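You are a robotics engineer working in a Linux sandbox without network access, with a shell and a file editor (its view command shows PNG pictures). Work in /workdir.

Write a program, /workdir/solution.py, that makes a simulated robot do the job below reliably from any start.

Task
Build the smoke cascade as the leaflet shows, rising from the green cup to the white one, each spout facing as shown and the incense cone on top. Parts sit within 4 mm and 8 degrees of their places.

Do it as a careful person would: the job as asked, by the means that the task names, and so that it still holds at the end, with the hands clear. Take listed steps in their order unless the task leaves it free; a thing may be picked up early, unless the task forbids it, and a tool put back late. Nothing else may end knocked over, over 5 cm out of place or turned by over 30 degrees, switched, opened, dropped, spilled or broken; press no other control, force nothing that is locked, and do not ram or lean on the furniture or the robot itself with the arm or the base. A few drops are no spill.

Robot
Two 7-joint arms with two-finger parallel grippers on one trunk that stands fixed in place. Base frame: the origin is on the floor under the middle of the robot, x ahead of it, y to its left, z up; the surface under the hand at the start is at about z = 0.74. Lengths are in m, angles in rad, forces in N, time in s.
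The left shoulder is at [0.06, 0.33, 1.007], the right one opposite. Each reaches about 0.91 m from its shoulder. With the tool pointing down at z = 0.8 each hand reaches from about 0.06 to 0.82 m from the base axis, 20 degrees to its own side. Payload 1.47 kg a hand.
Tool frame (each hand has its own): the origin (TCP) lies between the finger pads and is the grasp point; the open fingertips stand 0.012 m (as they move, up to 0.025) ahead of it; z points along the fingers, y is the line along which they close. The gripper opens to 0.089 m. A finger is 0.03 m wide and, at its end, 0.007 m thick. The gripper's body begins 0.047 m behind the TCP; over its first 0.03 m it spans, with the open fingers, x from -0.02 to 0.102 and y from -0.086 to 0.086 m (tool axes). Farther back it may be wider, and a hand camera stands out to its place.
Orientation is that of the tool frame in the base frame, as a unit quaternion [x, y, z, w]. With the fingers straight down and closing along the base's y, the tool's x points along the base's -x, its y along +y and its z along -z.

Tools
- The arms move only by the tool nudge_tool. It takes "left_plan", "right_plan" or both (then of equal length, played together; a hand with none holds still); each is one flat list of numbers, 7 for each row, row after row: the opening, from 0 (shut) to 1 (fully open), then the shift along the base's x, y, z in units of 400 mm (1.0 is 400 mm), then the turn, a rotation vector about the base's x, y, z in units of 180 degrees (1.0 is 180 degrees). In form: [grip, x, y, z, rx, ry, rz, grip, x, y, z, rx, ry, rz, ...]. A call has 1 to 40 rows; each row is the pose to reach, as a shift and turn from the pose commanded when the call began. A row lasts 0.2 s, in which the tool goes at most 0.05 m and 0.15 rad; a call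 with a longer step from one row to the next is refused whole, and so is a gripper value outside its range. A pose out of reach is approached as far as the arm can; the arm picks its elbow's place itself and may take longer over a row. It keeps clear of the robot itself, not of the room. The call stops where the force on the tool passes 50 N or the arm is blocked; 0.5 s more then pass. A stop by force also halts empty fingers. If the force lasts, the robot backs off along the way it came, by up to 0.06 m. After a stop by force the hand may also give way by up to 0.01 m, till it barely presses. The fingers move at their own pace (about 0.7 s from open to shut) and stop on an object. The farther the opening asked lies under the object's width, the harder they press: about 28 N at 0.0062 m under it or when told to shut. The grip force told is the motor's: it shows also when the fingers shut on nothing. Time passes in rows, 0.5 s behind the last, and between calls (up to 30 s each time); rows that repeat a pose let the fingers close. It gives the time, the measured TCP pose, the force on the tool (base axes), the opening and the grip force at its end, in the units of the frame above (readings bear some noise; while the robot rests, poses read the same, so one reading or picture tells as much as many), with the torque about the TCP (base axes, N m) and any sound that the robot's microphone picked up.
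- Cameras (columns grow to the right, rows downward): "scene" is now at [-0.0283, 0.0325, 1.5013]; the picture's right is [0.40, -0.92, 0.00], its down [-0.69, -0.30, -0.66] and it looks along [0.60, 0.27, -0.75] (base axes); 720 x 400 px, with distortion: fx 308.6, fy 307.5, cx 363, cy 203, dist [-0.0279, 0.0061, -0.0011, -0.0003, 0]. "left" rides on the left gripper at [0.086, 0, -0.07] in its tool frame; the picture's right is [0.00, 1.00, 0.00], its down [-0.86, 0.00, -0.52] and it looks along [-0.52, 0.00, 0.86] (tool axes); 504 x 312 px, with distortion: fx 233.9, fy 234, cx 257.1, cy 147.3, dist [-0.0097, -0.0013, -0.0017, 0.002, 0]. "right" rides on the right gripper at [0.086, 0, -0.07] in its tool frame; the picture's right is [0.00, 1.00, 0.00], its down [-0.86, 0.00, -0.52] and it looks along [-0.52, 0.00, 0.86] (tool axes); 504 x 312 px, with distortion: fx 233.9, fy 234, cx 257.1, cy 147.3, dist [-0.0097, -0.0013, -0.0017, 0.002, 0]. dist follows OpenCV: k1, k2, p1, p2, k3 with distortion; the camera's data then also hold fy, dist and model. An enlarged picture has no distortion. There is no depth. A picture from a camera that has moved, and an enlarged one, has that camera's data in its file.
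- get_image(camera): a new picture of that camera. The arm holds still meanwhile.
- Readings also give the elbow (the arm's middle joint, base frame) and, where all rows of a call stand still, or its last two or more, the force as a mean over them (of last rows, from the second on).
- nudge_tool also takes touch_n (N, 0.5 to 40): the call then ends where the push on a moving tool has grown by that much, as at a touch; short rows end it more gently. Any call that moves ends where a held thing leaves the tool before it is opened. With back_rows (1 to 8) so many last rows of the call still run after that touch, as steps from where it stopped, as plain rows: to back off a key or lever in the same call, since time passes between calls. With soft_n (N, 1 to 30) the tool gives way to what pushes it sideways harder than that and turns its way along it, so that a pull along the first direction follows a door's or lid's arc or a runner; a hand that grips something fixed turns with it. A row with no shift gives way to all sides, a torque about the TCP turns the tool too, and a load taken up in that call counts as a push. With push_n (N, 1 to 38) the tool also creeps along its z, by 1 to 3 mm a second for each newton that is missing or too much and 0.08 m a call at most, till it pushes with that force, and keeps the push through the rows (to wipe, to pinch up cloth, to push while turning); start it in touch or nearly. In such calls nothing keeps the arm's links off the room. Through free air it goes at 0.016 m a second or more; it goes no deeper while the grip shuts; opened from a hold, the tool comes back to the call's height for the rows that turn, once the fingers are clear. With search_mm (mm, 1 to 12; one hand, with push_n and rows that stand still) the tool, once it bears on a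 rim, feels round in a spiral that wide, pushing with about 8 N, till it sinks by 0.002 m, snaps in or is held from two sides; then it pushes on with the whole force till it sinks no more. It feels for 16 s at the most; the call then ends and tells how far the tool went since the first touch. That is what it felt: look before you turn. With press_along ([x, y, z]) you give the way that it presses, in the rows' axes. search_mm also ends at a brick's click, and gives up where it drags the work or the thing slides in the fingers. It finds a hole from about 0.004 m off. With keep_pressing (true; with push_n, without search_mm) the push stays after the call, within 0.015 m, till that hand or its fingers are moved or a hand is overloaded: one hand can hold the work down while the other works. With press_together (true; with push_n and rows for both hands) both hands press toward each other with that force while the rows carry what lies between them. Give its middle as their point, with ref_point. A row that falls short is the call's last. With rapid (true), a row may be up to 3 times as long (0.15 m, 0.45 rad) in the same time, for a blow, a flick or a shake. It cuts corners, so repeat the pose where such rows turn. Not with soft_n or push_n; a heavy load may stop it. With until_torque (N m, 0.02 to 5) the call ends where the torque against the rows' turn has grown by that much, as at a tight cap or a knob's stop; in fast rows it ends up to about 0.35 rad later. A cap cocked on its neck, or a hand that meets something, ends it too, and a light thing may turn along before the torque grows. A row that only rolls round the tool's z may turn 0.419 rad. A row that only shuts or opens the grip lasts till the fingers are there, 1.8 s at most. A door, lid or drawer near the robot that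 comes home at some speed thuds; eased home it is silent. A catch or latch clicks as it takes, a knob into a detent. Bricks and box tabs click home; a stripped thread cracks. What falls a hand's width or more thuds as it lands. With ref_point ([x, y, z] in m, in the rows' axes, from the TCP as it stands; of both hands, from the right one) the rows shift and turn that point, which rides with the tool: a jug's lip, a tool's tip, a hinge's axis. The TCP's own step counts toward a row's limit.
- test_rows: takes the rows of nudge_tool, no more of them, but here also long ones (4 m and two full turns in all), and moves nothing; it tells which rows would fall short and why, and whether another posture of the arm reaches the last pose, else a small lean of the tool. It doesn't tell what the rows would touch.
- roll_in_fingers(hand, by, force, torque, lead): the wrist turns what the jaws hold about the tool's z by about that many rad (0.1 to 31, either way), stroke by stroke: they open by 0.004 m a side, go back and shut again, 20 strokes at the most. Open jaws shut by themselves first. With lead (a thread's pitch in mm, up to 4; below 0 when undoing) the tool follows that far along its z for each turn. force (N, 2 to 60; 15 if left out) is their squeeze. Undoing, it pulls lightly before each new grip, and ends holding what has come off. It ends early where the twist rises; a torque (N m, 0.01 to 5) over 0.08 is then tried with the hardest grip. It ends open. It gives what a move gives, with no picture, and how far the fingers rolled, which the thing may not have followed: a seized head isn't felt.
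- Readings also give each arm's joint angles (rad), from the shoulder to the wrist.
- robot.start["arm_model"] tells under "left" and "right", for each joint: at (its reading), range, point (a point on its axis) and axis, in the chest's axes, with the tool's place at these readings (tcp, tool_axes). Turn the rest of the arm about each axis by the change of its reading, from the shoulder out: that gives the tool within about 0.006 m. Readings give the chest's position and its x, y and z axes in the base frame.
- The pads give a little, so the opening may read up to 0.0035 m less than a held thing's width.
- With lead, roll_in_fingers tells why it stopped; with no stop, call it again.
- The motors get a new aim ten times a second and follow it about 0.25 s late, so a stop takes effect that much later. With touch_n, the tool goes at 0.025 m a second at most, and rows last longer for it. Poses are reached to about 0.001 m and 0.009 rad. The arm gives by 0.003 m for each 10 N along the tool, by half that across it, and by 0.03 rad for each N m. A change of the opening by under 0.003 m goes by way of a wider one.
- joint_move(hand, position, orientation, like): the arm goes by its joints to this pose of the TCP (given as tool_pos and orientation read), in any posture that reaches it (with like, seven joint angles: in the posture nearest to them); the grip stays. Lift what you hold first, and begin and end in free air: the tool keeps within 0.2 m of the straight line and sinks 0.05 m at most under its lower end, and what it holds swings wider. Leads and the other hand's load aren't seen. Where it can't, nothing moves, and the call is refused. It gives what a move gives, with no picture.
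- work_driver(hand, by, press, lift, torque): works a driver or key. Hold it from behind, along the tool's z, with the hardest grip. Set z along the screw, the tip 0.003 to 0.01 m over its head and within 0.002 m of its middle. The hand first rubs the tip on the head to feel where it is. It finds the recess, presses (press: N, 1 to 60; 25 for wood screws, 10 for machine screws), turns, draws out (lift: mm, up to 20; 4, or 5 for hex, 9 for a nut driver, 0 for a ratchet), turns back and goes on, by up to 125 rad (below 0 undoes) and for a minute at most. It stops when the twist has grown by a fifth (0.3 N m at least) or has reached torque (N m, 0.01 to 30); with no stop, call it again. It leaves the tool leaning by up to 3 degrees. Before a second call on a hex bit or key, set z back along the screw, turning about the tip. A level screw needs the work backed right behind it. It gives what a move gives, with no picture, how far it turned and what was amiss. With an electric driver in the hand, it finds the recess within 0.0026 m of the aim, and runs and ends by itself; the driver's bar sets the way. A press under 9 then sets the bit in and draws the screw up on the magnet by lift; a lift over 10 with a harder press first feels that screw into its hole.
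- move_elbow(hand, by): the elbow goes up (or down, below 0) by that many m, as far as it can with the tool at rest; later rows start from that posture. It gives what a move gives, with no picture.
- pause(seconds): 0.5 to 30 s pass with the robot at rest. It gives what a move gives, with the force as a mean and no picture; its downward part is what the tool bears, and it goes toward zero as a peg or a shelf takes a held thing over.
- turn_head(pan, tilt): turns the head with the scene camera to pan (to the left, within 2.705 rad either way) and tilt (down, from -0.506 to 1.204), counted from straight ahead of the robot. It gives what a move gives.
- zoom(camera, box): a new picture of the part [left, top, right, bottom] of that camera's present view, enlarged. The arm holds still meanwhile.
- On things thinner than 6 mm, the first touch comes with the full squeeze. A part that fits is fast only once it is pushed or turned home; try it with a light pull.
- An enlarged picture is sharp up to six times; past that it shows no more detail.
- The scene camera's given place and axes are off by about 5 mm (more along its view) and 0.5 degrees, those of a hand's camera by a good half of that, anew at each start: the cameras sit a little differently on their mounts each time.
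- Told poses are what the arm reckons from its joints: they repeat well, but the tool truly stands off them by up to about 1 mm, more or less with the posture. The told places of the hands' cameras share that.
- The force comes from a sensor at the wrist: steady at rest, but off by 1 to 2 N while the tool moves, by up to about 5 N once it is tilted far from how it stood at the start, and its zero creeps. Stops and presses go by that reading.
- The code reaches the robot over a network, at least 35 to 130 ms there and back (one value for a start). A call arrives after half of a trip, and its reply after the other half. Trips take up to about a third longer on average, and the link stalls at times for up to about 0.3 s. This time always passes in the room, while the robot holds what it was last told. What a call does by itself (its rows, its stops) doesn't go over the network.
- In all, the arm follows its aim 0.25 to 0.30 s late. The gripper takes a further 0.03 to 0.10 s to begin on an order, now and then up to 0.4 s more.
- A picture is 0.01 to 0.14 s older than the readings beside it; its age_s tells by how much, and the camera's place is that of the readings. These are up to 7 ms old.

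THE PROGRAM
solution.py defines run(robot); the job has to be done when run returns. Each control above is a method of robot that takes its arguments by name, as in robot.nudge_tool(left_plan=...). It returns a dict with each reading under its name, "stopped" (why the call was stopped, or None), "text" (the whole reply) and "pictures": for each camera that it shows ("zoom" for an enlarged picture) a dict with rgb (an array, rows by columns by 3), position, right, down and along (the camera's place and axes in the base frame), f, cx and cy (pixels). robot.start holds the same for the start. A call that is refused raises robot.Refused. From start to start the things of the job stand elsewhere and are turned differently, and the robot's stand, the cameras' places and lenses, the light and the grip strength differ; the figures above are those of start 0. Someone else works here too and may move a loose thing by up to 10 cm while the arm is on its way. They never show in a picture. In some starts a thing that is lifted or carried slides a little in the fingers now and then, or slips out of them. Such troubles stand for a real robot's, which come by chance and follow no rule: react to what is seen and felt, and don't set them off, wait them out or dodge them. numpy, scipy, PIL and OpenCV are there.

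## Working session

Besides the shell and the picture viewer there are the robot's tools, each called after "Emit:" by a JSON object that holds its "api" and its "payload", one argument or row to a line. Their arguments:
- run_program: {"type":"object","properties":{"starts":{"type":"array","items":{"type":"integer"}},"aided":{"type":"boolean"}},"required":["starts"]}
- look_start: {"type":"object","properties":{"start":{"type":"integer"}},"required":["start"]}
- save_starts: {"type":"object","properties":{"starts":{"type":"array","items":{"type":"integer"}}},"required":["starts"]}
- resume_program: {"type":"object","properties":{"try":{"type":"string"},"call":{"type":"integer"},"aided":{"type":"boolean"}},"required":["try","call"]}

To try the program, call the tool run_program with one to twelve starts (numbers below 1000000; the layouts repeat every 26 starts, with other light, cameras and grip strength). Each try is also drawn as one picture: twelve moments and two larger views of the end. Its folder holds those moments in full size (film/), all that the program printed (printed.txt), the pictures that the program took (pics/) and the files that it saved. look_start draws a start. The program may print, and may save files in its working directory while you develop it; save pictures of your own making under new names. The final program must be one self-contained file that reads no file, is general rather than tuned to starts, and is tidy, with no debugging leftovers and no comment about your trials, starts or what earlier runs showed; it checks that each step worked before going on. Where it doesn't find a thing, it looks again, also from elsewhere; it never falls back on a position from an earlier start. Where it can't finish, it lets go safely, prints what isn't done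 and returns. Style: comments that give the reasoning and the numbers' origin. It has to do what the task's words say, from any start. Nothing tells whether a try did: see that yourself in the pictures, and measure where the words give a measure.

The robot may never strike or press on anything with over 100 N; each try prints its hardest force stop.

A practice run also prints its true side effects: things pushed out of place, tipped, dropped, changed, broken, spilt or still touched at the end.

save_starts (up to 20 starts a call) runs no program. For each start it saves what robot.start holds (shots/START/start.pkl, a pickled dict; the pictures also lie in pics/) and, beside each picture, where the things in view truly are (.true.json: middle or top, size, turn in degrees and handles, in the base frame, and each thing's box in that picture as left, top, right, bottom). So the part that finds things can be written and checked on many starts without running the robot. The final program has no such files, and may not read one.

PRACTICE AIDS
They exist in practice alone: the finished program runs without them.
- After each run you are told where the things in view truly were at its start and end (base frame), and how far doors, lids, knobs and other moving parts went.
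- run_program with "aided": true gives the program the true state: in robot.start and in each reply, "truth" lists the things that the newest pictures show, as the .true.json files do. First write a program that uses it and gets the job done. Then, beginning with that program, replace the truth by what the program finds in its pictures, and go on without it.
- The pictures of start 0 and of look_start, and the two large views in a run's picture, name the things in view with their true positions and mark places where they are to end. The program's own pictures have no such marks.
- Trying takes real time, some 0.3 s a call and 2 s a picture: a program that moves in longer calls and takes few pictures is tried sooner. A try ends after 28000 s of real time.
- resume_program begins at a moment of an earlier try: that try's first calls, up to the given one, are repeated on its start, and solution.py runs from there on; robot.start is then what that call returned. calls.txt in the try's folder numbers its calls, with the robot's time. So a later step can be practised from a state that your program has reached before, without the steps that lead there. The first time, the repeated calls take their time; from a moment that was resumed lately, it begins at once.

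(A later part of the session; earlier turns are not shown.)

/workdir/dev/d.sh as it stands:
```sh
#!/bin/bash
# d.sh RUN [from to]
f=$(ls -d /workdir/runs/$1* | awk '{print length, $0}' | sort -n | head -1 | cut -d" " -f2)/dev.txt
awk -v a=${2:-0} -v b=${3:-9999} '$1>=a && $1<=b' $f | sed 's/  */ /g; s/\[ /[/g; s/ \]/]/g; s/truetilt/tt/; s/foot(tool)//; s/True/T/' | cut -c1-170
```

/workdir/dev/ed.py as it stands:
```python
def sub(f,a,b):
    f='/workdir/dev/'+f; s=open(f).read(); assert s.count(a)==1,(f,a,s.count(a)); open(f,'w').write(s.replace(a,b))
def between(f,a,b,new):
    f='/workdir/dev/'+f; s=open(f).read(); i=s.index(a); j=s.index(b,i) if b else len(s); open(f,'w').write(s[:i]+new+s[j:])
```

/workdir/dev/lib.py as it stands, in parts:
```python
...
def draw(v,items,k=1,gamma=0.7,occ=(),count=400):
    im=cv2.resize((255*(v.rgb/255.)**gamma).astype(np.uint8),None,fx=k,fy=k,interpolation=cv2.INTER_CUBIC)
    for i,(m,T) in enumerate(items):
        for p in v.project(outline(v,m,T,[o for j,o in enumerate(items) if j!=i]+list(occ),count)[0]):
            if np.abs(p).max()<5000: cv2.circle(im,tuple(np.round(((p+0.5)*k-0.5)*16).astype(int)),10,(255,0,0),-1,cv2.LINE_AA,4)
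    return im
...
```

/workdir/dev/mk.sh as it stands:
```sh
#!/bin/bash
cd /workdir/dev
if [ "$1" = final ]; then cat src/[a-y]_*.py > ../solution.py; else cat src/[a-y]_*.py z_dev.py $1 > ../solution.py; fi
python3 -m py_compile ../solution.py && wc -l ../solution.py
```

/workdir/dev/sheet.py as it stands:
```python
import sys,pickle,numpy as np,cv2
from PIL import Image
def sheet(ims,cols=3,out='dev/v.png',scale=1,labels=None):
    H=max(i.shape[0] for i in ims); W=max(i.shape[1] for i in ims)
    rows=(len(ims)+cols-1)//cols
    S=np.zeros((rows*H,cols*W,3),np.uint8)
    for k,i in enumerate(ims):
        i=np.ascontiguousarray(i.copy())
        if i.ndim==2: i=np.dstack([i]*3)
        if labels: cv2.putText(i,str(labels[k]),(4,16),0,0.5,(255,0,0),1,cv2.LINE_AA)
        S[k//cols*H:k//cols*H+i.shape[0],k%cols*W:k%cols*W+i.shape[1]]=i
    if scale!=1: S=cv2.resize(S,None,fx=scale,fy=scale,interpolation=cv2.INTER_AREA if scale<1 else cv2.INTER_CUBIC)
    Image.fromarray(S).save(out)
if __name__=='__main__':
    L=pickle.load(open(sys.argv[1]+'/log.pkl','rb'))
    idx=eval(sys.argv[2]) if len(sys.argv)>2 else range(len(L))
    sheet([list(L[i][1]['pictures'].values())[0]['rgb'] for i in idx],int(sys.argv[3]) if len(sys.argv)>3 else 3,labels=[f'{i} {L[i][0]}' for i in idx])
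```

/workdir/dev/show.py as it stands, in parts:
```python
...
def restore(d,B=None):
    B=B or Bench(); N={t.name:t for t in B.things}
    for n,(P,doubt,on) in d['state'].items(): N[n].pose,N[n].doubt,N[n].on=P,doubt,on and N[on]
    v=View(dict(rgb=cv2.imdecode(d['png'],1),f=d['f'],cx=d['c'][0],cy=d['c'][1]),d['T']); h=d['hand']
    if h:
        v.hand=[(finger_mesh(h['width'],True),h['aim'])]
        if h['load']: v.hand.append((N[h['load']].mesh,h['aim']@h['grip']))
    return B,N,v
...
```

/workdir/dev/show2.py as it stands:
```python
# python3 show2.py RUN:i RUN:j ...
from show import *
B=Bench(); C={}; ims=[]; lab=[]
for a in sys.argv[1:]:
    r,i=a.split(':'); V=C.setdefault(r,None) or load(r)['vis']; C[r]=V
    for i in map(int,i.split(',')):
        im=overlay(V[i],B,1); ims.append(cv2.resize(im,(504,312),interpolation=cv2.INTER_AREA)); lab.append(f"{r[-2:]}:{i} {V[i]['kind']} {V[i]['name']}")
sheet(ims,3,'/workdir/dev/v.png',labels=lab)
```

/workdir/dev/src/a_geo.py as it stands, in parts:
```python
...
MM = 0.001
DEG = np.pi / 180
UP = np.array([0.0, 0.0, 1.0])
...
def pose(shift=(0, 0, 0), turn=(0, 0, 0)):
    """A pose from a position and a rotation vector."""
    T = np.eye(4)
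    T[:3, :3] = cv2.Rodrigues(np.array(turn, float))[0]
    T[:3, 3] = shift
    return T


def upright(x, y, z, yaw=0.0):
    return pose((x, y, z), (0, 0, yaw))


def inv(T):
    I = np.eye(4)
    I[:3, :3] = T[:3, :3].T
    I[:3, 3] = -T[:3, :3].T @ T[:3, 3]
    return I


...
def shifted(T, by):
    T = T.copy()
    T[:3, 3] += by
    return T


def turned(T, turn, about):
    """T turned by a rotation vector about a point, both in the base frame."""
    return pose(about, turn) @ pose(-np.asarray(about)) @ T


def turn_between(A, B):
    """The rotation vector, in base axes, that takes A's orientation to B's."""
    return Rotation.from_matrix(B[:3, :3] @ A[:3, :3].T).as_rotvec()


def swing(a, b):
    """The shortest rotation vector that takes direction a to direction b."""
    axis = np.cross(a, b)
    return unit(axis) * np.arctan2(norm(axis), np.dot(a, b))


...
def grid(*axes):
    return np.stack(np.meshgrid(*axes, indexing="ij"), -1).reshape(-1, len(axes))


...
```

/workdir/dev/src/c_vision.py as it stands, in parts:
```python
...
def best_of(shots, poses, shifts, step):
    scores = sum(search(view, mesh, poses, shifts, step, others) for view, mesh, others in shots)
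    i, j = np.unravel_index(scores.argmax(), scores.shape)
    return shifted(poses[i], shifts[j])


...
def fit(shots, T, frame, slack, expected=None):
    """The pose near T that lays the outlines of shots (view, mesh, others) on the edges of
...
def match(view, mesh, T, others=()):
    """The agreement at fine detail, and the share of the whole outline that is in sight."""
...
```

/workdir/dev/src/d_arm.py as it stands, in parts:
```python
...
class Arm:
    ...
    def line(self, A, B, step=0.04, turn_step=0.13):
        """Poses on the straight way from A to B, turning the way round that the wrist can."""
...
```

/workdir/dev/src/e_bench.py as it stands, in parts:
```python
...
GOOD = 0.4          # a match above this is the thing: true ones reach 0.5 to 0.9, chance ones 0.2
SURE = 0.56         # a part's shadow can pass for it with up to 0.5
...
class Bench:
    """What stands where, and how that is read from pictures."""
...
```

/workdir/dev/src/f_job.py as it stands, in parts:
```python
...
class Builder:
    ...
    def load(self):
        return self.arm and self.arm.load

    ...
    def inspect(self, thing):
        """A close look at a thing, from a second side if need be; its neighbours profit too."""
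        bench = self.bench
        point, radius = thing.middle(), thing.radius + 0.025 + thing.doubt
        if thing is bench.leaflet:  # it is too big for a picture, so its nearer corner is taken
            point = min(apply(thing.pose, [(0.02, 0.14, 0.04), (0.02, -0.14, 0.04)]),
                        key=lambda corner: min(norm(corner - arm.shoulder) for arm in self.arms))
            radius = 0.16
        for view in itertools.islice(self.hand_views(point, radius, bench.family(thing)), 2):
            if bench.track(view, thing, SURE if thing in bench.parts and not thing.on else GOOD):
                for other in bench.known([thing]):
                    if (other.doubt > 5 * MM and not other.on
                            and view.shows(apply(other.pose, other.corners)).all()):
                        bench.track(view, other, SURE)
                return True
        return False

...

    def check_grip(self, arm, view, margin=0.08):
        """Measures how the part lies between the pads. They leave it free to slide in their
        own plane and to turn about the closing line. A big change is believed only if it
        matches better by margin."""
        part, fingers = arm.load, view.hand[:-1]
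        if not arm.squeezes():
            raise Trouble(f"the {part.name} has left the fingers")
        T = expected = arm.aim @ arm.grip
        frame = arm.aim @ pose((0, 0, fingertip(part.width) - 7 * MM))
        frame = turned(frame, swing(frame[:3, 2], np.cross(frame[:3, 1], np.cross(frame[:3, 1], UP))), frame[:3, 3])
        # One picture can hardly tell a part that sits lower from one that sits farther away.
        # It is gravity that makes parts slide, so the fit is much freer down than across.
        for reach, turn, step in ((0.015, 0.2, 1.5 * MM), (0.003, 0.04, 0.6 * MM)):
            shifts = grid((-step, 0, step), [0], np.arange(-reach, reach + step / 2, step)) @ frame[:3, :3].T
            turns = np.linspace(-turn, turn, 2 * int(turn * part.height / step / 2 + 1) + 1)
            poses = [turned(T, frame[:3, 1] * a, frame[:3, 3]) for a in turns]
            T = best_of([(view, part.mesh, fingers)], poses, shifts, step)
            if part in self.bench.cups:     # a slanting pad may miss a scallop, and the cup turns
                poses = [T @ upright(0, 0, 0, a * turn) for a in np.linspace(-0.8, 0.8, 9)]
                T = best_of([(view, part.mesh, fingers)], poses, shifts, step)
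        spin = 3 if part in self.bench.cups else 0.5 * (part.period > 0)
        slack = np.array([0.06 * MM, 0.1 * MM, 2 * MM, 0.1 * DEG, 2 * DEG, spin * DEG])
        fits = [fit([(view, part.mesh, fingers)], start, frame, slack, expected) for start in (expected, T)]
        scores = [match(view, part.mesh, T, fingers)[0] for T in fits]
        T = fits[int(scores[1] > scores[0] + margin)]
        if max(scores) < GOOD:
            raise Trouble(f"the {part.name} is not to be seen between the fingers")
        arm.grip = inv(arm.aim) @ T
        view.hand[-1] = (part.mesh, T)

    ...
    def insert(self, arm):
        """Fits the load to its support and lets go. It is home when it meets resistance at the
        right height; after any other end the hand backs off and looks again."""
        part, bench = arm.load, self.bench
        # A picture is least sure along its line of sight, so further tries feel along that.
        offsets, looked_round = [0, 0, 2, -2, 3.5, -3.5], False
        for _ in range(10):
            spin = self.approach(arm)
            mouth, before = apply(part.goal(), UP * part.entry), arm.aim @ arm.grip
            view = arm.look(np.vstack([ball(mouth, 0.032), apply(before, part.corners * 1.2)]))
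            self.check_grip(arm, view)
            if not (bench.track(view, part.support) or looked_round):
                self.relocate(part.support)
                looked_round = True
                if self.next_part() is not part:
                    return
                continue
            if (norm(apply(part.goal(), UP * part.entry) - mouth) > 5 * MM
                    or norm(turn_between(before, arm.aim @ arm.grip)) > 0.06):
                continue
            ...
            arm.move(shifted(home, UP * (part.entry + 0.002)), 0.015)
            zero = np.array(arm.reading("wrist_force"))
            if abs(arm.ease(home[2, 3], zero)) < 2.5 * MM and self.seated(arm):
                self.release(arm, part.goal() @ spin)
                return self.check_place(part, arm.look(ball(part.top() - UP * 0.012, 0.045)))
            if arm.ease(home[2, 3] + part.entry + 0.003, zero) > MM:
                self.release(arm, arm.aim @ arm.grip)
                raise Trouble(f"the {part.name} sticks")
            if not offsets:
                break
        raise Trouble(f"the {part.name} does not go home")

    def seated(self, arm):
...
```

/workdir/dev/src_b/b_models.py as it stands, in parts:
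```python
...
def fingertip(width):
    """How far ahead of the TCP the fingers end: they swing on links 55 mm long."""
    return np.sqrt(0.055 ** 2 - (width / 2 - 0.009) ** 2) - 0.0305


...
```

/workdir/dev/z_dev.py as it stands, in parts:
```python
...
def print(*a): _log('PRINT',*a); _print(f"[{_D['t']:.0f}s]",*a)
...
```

View /workdir/dev/v.png

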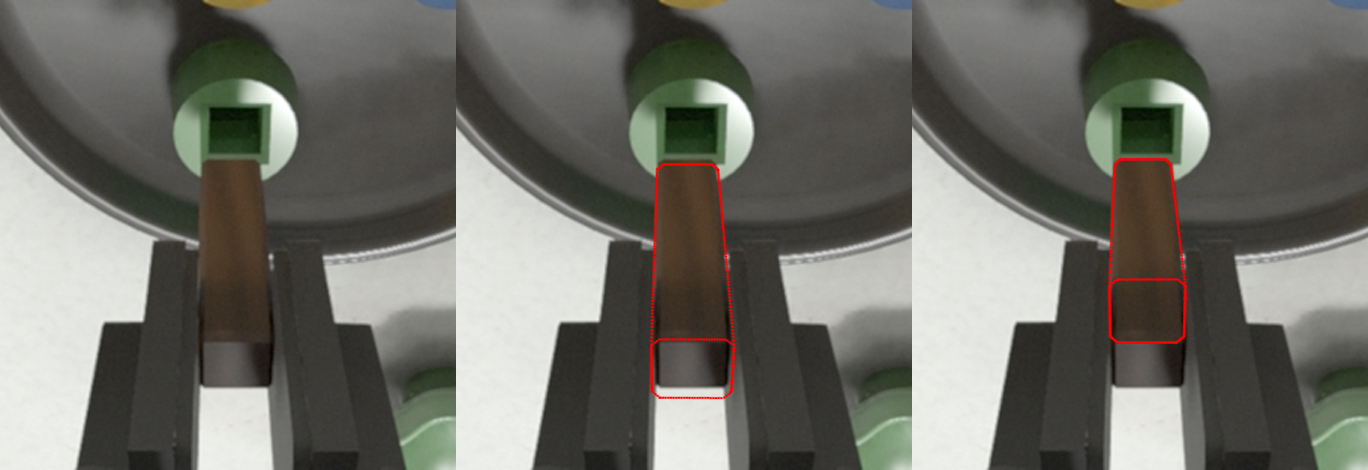

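```bash
cd /workdir/dev; cat reg.py; cat slides.py | head -30; nproc
```

```text
# re-run logged vision calls with the current source: python3 reg.py KIND PATTERN...
from show import *
from multiprocessing import Pool
import os; os.environ['OMP_NUM_THREADS']='1'; cv2.setNumThreads(1)
def true_of(d,name):
    for x in d['truth']:
        if x['name'].replace(' spouted','').replace('black ','').replace('brass cone ','')==name and x['centre'][1]<0.8: return x
def one(a):
    kind,f=a; L=pickle.load(open(f,'rb')); B=Bench(); out=[]; V=L.get('vis',[]); run=f.split('/')[3]
    for i,d in enumerate(V):
        if d['kind']!=kind or d['name']=='leaflet': continue
        x=true_of(d,d['name'])
        if x is None: continue
        _,N,v=restore(d,B); t=N[d['name']]; t0=time.time()
        if kind=='grip':
            h=d['hand']; a=Arm.__new__(Arm); a.aim,a.grip,a.load=h['aim'],h['grip'],t; a.squeezes=lambda:True; b=Builder.__new__(Builder); b.bench=B
            if t.support.pose is not None and norm((a.aim@a.grip-t.goal())[:3,3])<0.008: v.hand.insert(0,(t.support.mesh,t.support.pose)); seat='_seated'
            else: seat=''
            try: b.check_grip(a,v); ok=True
            except Trouble: ok=False
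            T=a.aim@a.grip; m=match(v,t.mesh,T,v.hand[:-1])[0]; e0=norm(apply(h['aim']@h['grip'],t.corners.mean(0))-x['centre'])
        elif kind=='track':
            res=[]; f0=B.settle; B.settle=lambda *a:(res.append(Bench.settle(B,*a)),res[-1])[1]; e0=norm(apply(t.pose,t.corners.mean(0))-x['centre'])
            ok=B.track(v,t); T=t.pose if ok else res[-1][0]; m=res[-1][1]
        e=(apply(T,t.corners.mean(0))-x['centre'])*1000
        out.append((run,i,t.name.split()[-1]+(seat if kind=='grip' else ''),ok,float(m),e,e0*1000,abs(lean_of(T)/DEG-x['tilt']),time.time()-t0))
    return out
if __name__=='__main__':
    fs=[f for p in sys.argv[2:] for f in sorted(glob.glob(f'/workdir/runs/{p}*/log.pkl'))]
    R=[r for o in Pool(2).map(one,[(sys.argv[1],f) for f in fs],1) for r in o]
    for n in sorted({r[2] for r in R}):
        G=[r for r in R if r[2]==n and norm(r[5])<4.5]; X=[r for r in R if r[2]==n and norm(r[5])>=4.5]
        print(n,len(G),'m',np.percentile([r[4] for r in G],[0,3,10,50]),'err',np.percentile([norm(r[5]) for r in G],[50,95]),'lean',np.percentile([r[7] for r in G],[95,100]),'t',round(np.mean([r[8] for r in G]),2),'rejected',sum(not r[3] for r in G))
        print('   bad:',' '.join(f"{r[0][1:3]}/{r[0][-2:]}:{r[1]}{'!' if r[3] else ''}({r[4]:.2f},{r[6]:.0f}>{norm(r[5]):.0f})" for r in X))
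        if sys.argv[1]=='grip': print('   fixed:',' '.join(f"{r[0][1:3]}/{r[0][-2:]}:{r[1]}({r[6]:.0f}>{norm(r[5]):.0f})" for r in G if r[6]>4.5))
# true pose of the held part in the tool frame, per call; prints changes
from lib import *
for run in sys.argv[1:]:
  for f in sorted(glob.glob(f'/workdir/runs/{run}*/log.pkl')):
    L=pickle.load(open(f,'rb')); print(f.split('/')[3]); prev={}; last={}
    for i,(n,kw,r) in enumerate(L['calls']):
        if 'truth' not in r or 'left_tool_pos' not in r: continue
        held=None
        for h in('left','right'):
            if r[h+'_gripper_force']>3:
                T=toolT(r,h); c=[x for x in r['truth'] if norm((np.array(x['centre'])-T[:3,3])[:2])<0.03 and x['name'] not in('black basin','stem holder')]
                if not c: continue
                x=min(c,key=lambda x:norm(np.array(x['centre'])+UP*x['size'][2]/2-T[:3,3])); held=x['name']; p=apply(inv(T),x['centre'])*1000; tl=x['tilt']
                if h in prev and prev[h][0]==held and (norm(p-prev[h][1])>2.2): print(f"  #{i+1} {r['time']} {held} slid {(p-prev[h][1]).round(1)} tilt {prev[h][2]}->{tl} w{r[h+'_width']} {'touch' if 'touch_n' in kw else ''}")
                prev[h]=(held,p,tl)
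            else: prev.pop(h,None)
        for x in r['truth']:
            if x['name'] in last and x['name']!=held and last[x['name']][2] and norm(np.array(x['centre'])-last[x['name']][0])>0.004 and x['centre'][1]<0.7:
                print(f"  #{i+1} {r['time']} {x['name']} moved {(np.array(x['centre'])-last[x['name']][0])*1000} yaw {last[x['name']][1]}->{x['yaw']} tilt {x['tilt']}")
            last[x['name']]=(np.array(x['centre']),x['yaw'],x['name']!=held)
2
```

```bash
cd /workdir/dev; time python3 reg.py grip 01[5-9] 02[0-4] 028 029 030 2>&1 | cut -c1-400; cat > q.py <<'E'
from show import *
V=load('030_start10')['vis']; B=Bench()
d=V[29]; _,N,v=restore(d,B); p=N[d['name']]; A=d['hand']['aim']; E=A@d['hand']['grip']; fr=A@pose((0,0,fingertip(p.width)-7*MM)); fing=v.hand[:1]
for sl in (0.06,0.5,1.5):
  for dz in (0,1,2,3):
    T=fit([(v,p.mesh,fing)],shifted(E,-UP*dz*MM),fr,np.array([sl*MM,0.1*MM,2*MM,0.1*DEG,2*DEG,0.5*DEG]),E)
    print(sl,dz,(inv(A)@T-inv(A)@E)[:3,3]*1000,turn_between(inv(A)@E,inv(A)@T)/DEG,match(v,p.mesh,T,fing)[0])
E
python3 q.py
```

```text
multiprocessing.pool.RemoteTraceback: 
"""
Traceback (most recent call last):
  File "/workdir/dev/reg.py", line 11, in one
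    if d['kind']!=kind or d['name']=='leaflet': continue
       ~^^^^^^^^
KeyError: 'kind'
"""

The above exception was the direct cause of the following exception:

Traceback (most recent call last):
  File "/workdir/dev/reg.py", line 30, in <module>
    R=[r for o in Pool(2).map(one,[(sys.argv[1],f) for f in fs],1) for r in o]
                  ~~~~~~~~~~~^^^^^^^^^^^^^^^^^^^^^^^^^^^^^^^^^^^^^
KeyError: 'kind'
0.06 0 [ 1.39 -0.13 -0.19] [-0.05  1.89 -0.01] 0.5456577
0.06 1 [-0.09 -0.12  1.94] [-0.1  -0.09  0.19] 0.7062578
0.06 2 [-0.09 -0.12  1.94] [-0.1  -0.09  0.19] 0.7061785
0.06 3 [ 1.36 -0.14  2.  ] [-0.1   1.85  0.18] 0.63147914
0.5 0 [ 0.8  -0.12  0.83] [-0.04  2.35  0.19] 0.5596652
0.5 1 [-0.45 -0.11  2.59] [-0.09  0.37  0.27] 0.71995956
0.5 2 [-0.45 -0.11  2.58] [-0.09  0.37  0.27] 0.7197375
0.5 3 [ 1.02 -0.12  2.64] [-0.08  2.36  0.27] 0.64863867
1.5 0 [ 0.19 -0.12  1.9 ] [-0.06  2.85  0.51] 0.587099
1.5 1 [-0.63 -0.12  2.9 ] [-0.08  0.58  0.52] 0.7177934
1.5 2 [-0.73 -0.1   3.09] [-0.06  0.71  0.31] 0.7033122
1.5 3 [ 0.72 -0.1   3.2 ] [-0.04  2.82  0.26] 0.606753
real	2m45.191s
user	5m23.712s
sys	0m3.291s
```

```bash
cd /workdir/dev; sed -i "s/if d\['kind'\]!=kind/if d.get('kind')!=kind/" reg.py; ls /workdir/runs | sed 's/_.*//' | uniq -c | tr '\n' ' '; export OMP_NUM_THREADS=1 OPENBLAS_NUM_THREADS=1; time python3 reg.py grip 019 02[0-4] 028_start27 028_start36 029 030 2>&1 | cut -c1-400
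```

```text
      1 002       1 004       1 005       1 006       1 007       1 008       1 009       1 010       1 011      12 012       1 013       1 014       2 015       1 016       1 017       6 018       1 019       4 020      12 021       1 022       1 023       6 024       4 025       4 026       4 027       3 028       3 029       3 030 collar 13 m [0.62 0.62 0.64 0.75] err [1.29 2.7 ] lean [0.76 0.89] t 0.08 rejected 0
   bad: 
   fixed: 
collar_seated 13 m [0.61 0.62 0.65 0.72] err [1.55 2.82] lean [1.34 2.53] t 0.1 rejected 0
   bad: 
   fixed: 
cone 13 m [0.66 0.68 0.71 0.76] err [1.82 2.84] lean [1.07 1.48] t 0.08 rejected 0
   bad: 
   fixed: 
cone_seated 13 m [0.83 0.84 0.84 0.86] err [1.94 2.81] lean [1.19 1.53] t 0.1 rejected 0
   bad: 
   fixed: 
cup 95 m [0.58 0.61 0.64 0.72] err [1.63 2.83] lean [1.72 2.72] t 0.12 rejected 0
   bad: 
   fixed: 
cup_seated 79 m [0.59 0.63 0.66 0.73] err [1.5 2.8] lean [1.3  1.92] t 0.13 rejected 0
   bad: 
   fixed: 
stem 172 m [0.56 0.64 0.7  0.78] err [1.77 2.82] lean [1.73 6.16] t 0.08 rejected 0
   bad: 24/48:40!(0.71,8>8) 24/48:42!(0.71,8>8) 24/48:44!(0.70,8>8) 24/48:46!(0.72,8>7) 30/10:29!(0.65,2>11) 30/10:31!(0.64,10>10) 30/10:33!(0.65,11>10) 30/10:35!(0.62,10>10) 30/10:37!(0.60,10>10)
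   fixed: 28/27:123(9>1) 28/36:75(9>1)
stem_seated 134 m [0.45 0.54 0.59 0.75] err [1.68 2.78] lean [2.16 8.64] t 0.13 rejected 0
   bad: 24/45:26!(0.76,3>5) 24/48:48!(0.59,8>5)
   fixed: 30/10:39(9>2)
real	0m35.537s
user	1m8.065s
sys	0m1.701s
```

```bash
cd /workdir/dev; cat > q.py <<'E'
from ed import *
between('src/f_job.py','        T = expected = arm.aim @ arm.grip','        if max(scores) < GOOD:','''        expected, is_cup = arm.aim @ arm.grip, part in self.bench.cups
        frame = arm.aim @ pose((0, 0, fingertip(part.width) - 7 * MM))
        frame = turned(frame, swing(frame[:3, 2], np.cross(frame[:3, 1], np.cross(frame[:3, 1], UP))), frame[:3, 3])

        # One picture can hardly tell a part that sits lower from one that sits farther away.
        # It is gravity that makes parts slide, so the fit is much freer down than across.
        def slid(T, reach=3 * MM, turn=0.04, step=0.6 * MM):
            shifts = grid((-step, 0, step), [0], np.arange(-reach, reach + step / 2, step)) @ frame[:3, :3].T
            turns = np.linspace(-turn, turn, 2 * int(turn * part.height / step / 2 + 1) + 1)
            poses = [turned(T, frame[:3, 1] * a, frame[:3, 3]) for a in turns]
            T = best_of([(view, part.mesh, fingers)], poses, shifts, step)
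            if is_cup:      # a slanting pad may miss a scallop, and the cup turns
                poses = [T @ upright(0, 0, 0, a * turn) for a in np.linspace(-0.8, 0.8, 9)]
                T = best_of([(view, part.mesh, fingers)], poses, shifts, step)
            return T

        spin = 3 if is_cup else 0.5 * (part.period > 0)
        slack = np.array([0.06 * MM, 0.1 * MM, 2 * MM, 0.1 * DEG, 2 * DEG, spin * DEG])
        fits = [fit([(view, part.mesh, fingers)], start, frame, slack, expected)
                for start in (expected, slid(expected), slid(slid(expected, 15 * MM, 0.2, 1.5 * MM)))]
        scores = np.array([match(view, part.mesh, T, fingers)[0] for T in fits])
        T = fits[np.argmax(scores - margin * np.array([0, 0.5, 1]))]
''')
E
python3 q.py; export OMP_NUM_THREADS=1 OPENBLAS_NUM_THREADS=1; time python3 reg.py grip 019 02[0-4] 028_start27 028_start36 029 030 2>&1 | cut -c1-400 | grep -vE '(bad|fixed): $'; ./d.sh 024_start48 | grep -E 'v(38|39|40|42|44|46|48) |ease' | sed -n '6,22p' | cut -c1-130;  python3 show2.py 024_start48:40,42,48
```

```text
collar 13 m [0.62 0.62 0.64 0.75] err [1.29 2.7 ] lean [0.76 0.89] t 0.1 rejected 0
collar_seated 13 m [0.61 0.62 0.65 0.72] err [1.55 2.82] lean [1.34 2.53] t 0.13 rejected 0
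cone 13 m [0.66 0.68 0.71 0.76] err [1.82 2.84] lean [1.07 1.48] t 0.11 rejected 0
cone_seated 13 m [0.83 0.84 0.84 0.86] err [1.94 2.81] lean [1.19 1.53] t 0.12 rejected 0
cup 95 m [0.58 0.62 0.64 0.73] err [1.65 2.83] lean [1.6  2.72] t 0.17 rejected 0
cup_seated 79 m [0.59 0.63 0.67 0.73] err [1.53 2.8 ] lean [1.29 1.92] t 0.18 rejected 0
stem 173 m [0.59 0.66 0.71 0.78] err [1.85 2.86] lean [1.34 6.16] t 0.1 rejected 0
   bad: 24/48:40!(0.71,8>8) 24/48:42!(0.71,8>8) 24/48:44!(0.70,8>8) 24/48:46!(0.72,8>7) 30/10:31!(0.64,10>10) 30/10:33!(0.65,11>10) 30/10:35!(0.62,10>10) 30/10:37!(0.60,10>10)
   fixed: 28/27:123(9>1) 28/36:75(9>2)
stem_seated 134 m [0.5  0.54 0.59 0.75] err [1.7  2.78] lean [2.22 8.64] t 0.17 rejected 0
   bad: 24/45:26!(0.76,3>5) 24/48:48!(0.59,8>5)
   fixed: 30/10:39(9>2)
 249.6 #157 ease left -0.3 side[0.3 0.] 0
 250.7 #159 v38 grip short stem w12.0 m0.76 [-6. -0.3 10.7] [0.1 -5.1 0.] err [0.2 -2.7 -7.1] 0.1 tt 1
 250.7 #159 v39 track basin T m0.52 sh0.43 d[0.2 -0.] -0.1 err [0.7 -5.3 1.] -2.0 tt 0
 252.5 #161 v40 grip short stem w12.0 m0.79 [-0. -0.1 -0.] [0.1 -0. -0.1] err [0.2 -2.4 -7.4] 0.8 tt 6
 265.0 #172 ease left 9.4 side[-2.5 -0.4] 19 16 13 10 10/3 9/3 9/4 10/3 9/4
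 272.3 #179 ease left -1.3 side[2. 0.1] -12 -10 -8 -5 -3 -1 1
 273.3 #181 v42 grip short stem w12.0 m0.77 [0.2 -0. -0.1] [0. 0.1 -0.3] err [0.1 -2.4 -7.2] 0.6 tt 6
 291.9 #198 ease left 2.9 side[-1.5 -1.7] 19 15 13 10 9/3 9/4 8/3 8/4 5/2 4/3 4/3 4/3 3/3 3/3 3/4
 302.5 #208 ease left -1.4 side[2.9 0.3] -20/3 -17 -15 -13 -11 -9 -6 -4 -1 1
 303.5 #210 v44 grip short stem w12.0 m0.78 [-0.6 0.1 0.1] [-0. -0.4 0.1] err [0.3 -2. -7.8] 1.1 tt 6
 317.4 #222 ease left 9.8 side[-2.6 -0.7] 20 18 15 13 10 10/3 10/4 10/4 10/3 10/3
 323.7 #228 ease left -2.1 side[1.7 0.1] -11 -8 -5 -2 -0 2
 324.9 #230 v46 grip short stem w12.0 m0.79 [0.7 -0.1 -0.2] [0.1 0.5 -0.2] err [0.3 -2.1 -7.1] 1.3 tt 7
 340.4 #244 ease left 1.3 side[-0.9 0.8] 19 16 13 10 9/2 9/5 8/5 5 3/2 2/3 2/5 1/4
 341.4 #246 v48 grip short stem w12.0 m0.74 [5.3 0. -12.3] [0.1 3. -0.4] err [-0.7 0.1 5.5] 1.8 tt 6
 353.2 #257 ease left -1.0 side[2.3 0.3] -22/3 -19 -17 -15 -13 -11 -8 -6 -4 -2 1
 413.6 #293 ease left 0.1 side[-0.8 0.1] 20 18 16 14 12 10 7 4 2 0 0/4
real	0m45.045s
user	1m27.064s
sys	0m1.546s
```

View /workdir/dev/v.png

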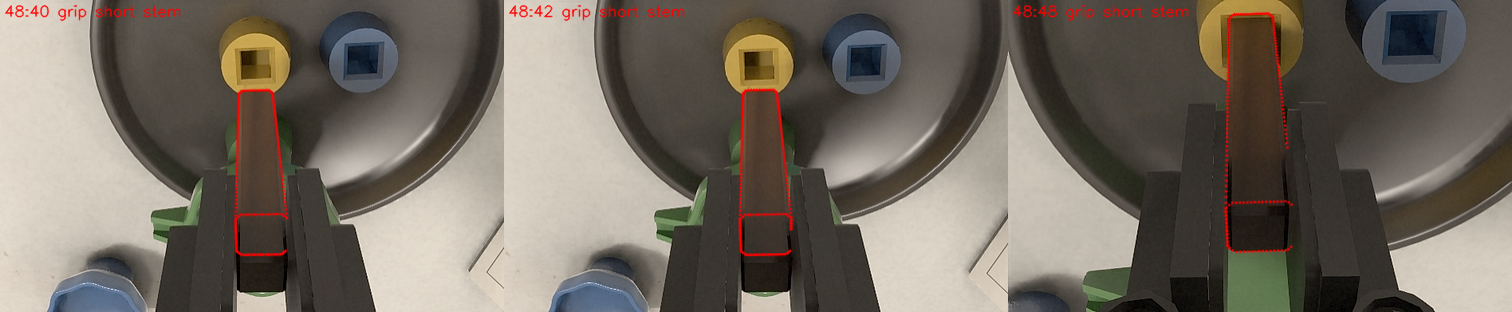

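```bash
cd /workdir/dev; python3 slides.py 01[89] 02[0-4] 2>&1 | grep slid | grep -v touch | awk '{$1="";$2=""; print}' | cut -c1-80 | head -40
```

```text
  blue spouted cup slid [ 2. -1.2 0.4] tilt 0->0 w0.0489
  shortest stem slid [2.1 0. 0.9] tilt 3->10 w0.012
  shortest stem slid [ 3.2 0.8 -0.3] tilt 10->26 w0.012
  longest stem slid [0.2 0.3 5.1] tilt 0->1 w0.012
  longest stem slid [0.1 1.6 3. ] tilt 1->1 w0.012
  shortest stem slid [-0.6 0.3 2.9] tilt 0->0 w0.0121
  green spouted cup slid [-2. -1.2 0.3] tilt 0->0 w0.0551
  yellow spouted cup slid [ 2.2 0.5 -0.3] tilt 0->0 w0.052
```

```bash
cd /workdir/dev; cat > q.py <<'E'
from ed import *
sub('src/f_job.py','def slid(T, reach=3 * MM,','def slid(T, reach=6 * MM,')
sub('src/f_job.py','margin * np.array([0, 0.5, 1])','margin * np.array([0, 0.25, 1])')
sub('src/f_job.py','''    def check_grip(self, arm, view, margin=0.08):
        """Measures how the part lies between the pads. They leave it free to slide in their
        own plane and to turn about the closing line. A big change is believed only if it
        matches better by margin."""''','''    def check_grip(self, arm, view, margin=0.2):
        """Measures how the part lies between the pads. They leave it free to slide in their
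        own plane and to turn about the closing line. A big change is believed only if it
        matches better by margin, for one edge of a stem's dark end can pass for the other."""''')
sub('src/f_job.py','''        # A picture is least sure along its line of sight, so further tries feel along that.
        offsets, looked_round = [0, 0, 2, -2, 3.5, -3.5], False
        for _ in range(10):
''','''        # A picture is least sure along its line of sight, so further tries feel along that.
        # Each starts from the grip as it was taken, and every other one believes any slide.
        offsets, taken, looked_round = [0, 0, 2, -2, 3.5, -3.5], arm.grip, False
        for _ in range(14):
''')
sub('src/f_job.py','''            self.check_grip(arm, view)
            if not (bench.track''','''            self.check_grip(arm, view, 0 if len(offsets) % 2 else 0.2)
            if not (bench.track''')
sub('src/f_job.py','''            if not offsets:
                break
''','''            if not offsets:
                break
            arm.grip = taken
''')
sub('src/f_job.py',"SURE if thing in bench.parts and not thing.on else GOOD","GOOD if thing.on or thing in (bench.basin, bench.leaflet) else SURE")
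E
python3 q.py; export OMP_NUM_THREADS=1 OPENBLAS_NUM_THREADS=1; time python3 reg.py grip 019 02[0-4] 028_start27 028_start36 029 030 2>&1 | cut -c1-400 | grep -vE '(bad|fixed): $';  cat /workdir/runs/0{19,2[0-9],30}_*/dev.txt | grep -E 'track (stem holder) True' | grep -E 'sh(0\.[2-9]|1\.)' | sed -E 's/.*track (basin|stem holder) True (m[0-9.]+ sh[0-9.]+) .*/\2/' | sort | head -12 | tr '\n' ';'
```

```text
collar 13 m [0.62 0.62 0.64 0.75] err [1.29 2.7 ] lean [0.76 0.89] t 0.1 rejected 0
collar_seated 13 m [0.61 0.62 0.65 0.72] err [1.55 2.82] lean [1.34 2.53] t 0.13 rejected 0
cone 13 m [0.66 0.68 0.71 0.76] err [1.82 2.84] lean [1.07 1.48] t 0.1 rejected 0
cone_seated 13 m [0.83 0.84 0.84 0.86] err [1.94 2.81] lean [1.19 1.53] t 0.13 rejected 0
cup 95 m [0.58 0.6  0.64 0.72] err [1.61 2.83] lean [1.6  2.01] t 0.17 rejected 0
cup_seated 79 m [0.59 0.63 0.67 0.73] err [1.53 2.8 ] lean [1.58 1.92] t 0.17 rejected 0
stem 172 m [0.56 0.64 0.71 0.78] err [1.77 2.76] lean [1.35 5.53] t 0.1 rejected 0
   bad: 21/44:14!(0.61,1>5) 24/48:40!(0.71,8>8) 24/48:42!(0.71,8>8) 24/48:44!(0.70,8>8) 24/48:46!(0.72,8>7) 30/10:31!(0.64,10>10) 30/10:33!(0.65,11>10) 30/10:35!(0.62,10>10) 30/10:37!(0.60,10>10)
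   fixed: 28/27:123(9>1) 28/36:75(9>2)
stem_seated 133 m [0.5  0.54 0.59 0.75] err [1.69 2.78] lean [2.09 2.87] t 0.17 rejected 0
   bad: 24/45:26!(0.76,3>5) 24/48:48!(0.51,8>7) 30/10:39!(0.55,9>9)
m0.43 sh0.99;m0.58 sh0.51;m0.65 sh0.20;m0.68 sh0.20;m0.68 sh0.41;m0.69 sh0.36;m0.69 sh0.41;m0.69 sh0.50;m0.71 sh0.33;m0.71 sh0.70;m0.71 sh1.00;m0.71 sh1.00;
real	0m44.521s
user	1m26.308s
sys	0m1.459s
```

```bash
cd /workdir/dev; cat > q.py <<'E'
from show import *
V=load('021_start44')['vis']; B=Bench()
d=V[14]; _,N,v=restore(d,B); p=N[d['name']]; h=d['hand']; E=h['aim']@h['grip']
a=Arm.__new__(Arm); a.aim,a.grip,a.load=h['aim'],h['grip'],p; a.squeezes=lambda:True; b=Builder.__new__(Builder); b.bench=B
f0=fit
def fit(*x):
    T=f0(*x); print((inv(a.aim)@T-h['grip'])[:3,3]*1000,turn_between(h['grip'],inv(a.aim)@T)/DEG,match(v,p.mesh,T,v.hand[:-1])[0]); return T
import lib; lib.fit=fit
b.check_grip(a,v)
ims=[draw(v,[],1.5),draw(v,[(p.mesh,E)],1.5,occ=v.hand[:1]),draw(v,[(p.mesh,a.aim@a.grip)],1.5,occ=v.hand[:1])]
sheet([i[:,150:606] for i in ims],3,'v.png')
E
python3 q.py
```

```text
[ 1.51  0.1  -2.16] [ 0.15  0.39 -0.17] 0.5528463
[ 3.35  0.21 -4.53] [ 0.09  0.95 -0.1 ] 0.6102657
[ 4.82  0.08 -0.16] [ 0.33  6.24 -0.4 ] 0.6488767
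```

View /workdir/dev/v.png

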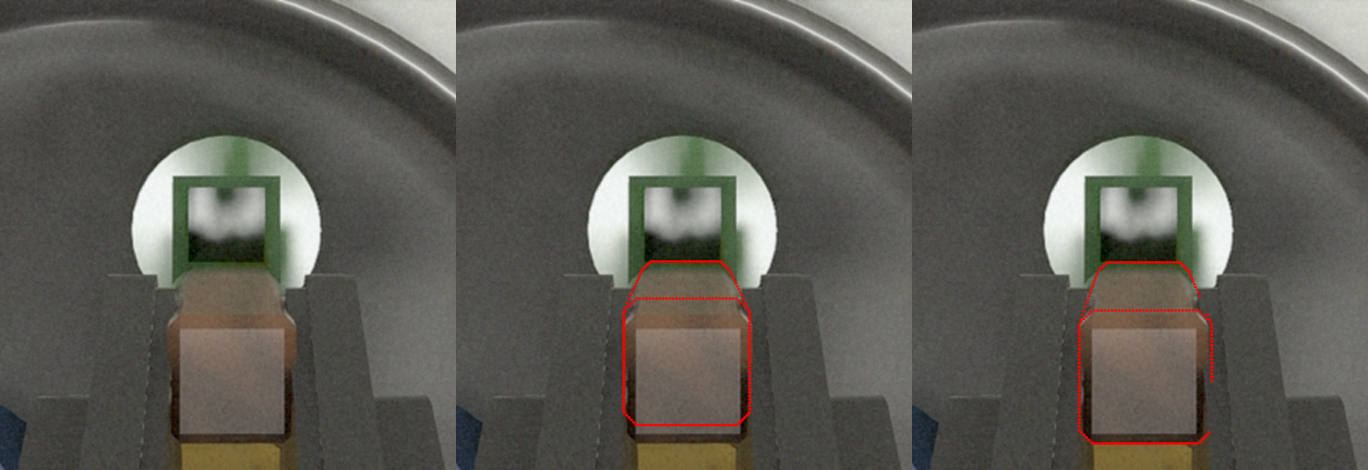

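```bash
cd /workdir/dev; cat > q.py <<'E'
from ed import *
sub('src/f_job.py','def slid(T, reach=6 * MM, turn=0.04, step=0.6 * MM):','def slid(T, up=1.8 * MM, down=6 * MM, turn=0.04, step=0.6 * MM):')
sub('src/f_job.py','np.arange(-reach, reach + step / 2, step)','np.arange(-up, down + step / 2, step)')
sub('src/f_job.py','slid(expected, 15 * MM, 0.2, 1.5 * MM)','slid(expected, 0.015, 0.015, 0.2, 1.5 * MM)')
E
python3 q.py; export OMP_NUM_THREADS=1 OPENBLAS_NUM_THREADS=1; python3 reg.py grip 019 02[0-4] 028_start27 028_start36 029 030 2>&1 | cut -c1-300 | grep -vE '(bad|fixed): $' | tail -7; ./mk.sh
```

```text
cup 95 m [0.58 0.6  0.64 0.72] err [1.61 2.83] lean [1.6  2.01] t 0.16 rejected 0
cup_seated 79 m [0.59 0.63 0.67 0.73] err [1.53 2.8 ] lean [1.58 1.92] t 0.17 rejected 0
stem 173 m [0.55 0.64 0.71 0.78] err [1.77 2.76] lean [1.22 5.53] t 0.1 rejected 0
   bad: 24/48:40!(0.71,8>8) 24/48:42!(0.71,8>8) 24/48:44!(0.70,8>8) 24/48:46!(0.72,8>7) 30/10:31!(0.64,10>10) 30/10:33!(0.65,11>10) 30/10:35!(0.62,10>10) 30/10:37!(0.60,10>10)
   fixed: 28/27:123(9>1) 28/36:75(9>2)
stem_seated 133 m [0.5  0.54 0.59 0.75] err [1.69 2.78] lean [2.09 2.87] t 0.16 rejected 0
   bad: 24/45:26!(0.76,3>5) 24/48:48!(0.51,8>7) 30/10:39!(0.55,9>9)
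1913 ../solution.py
```

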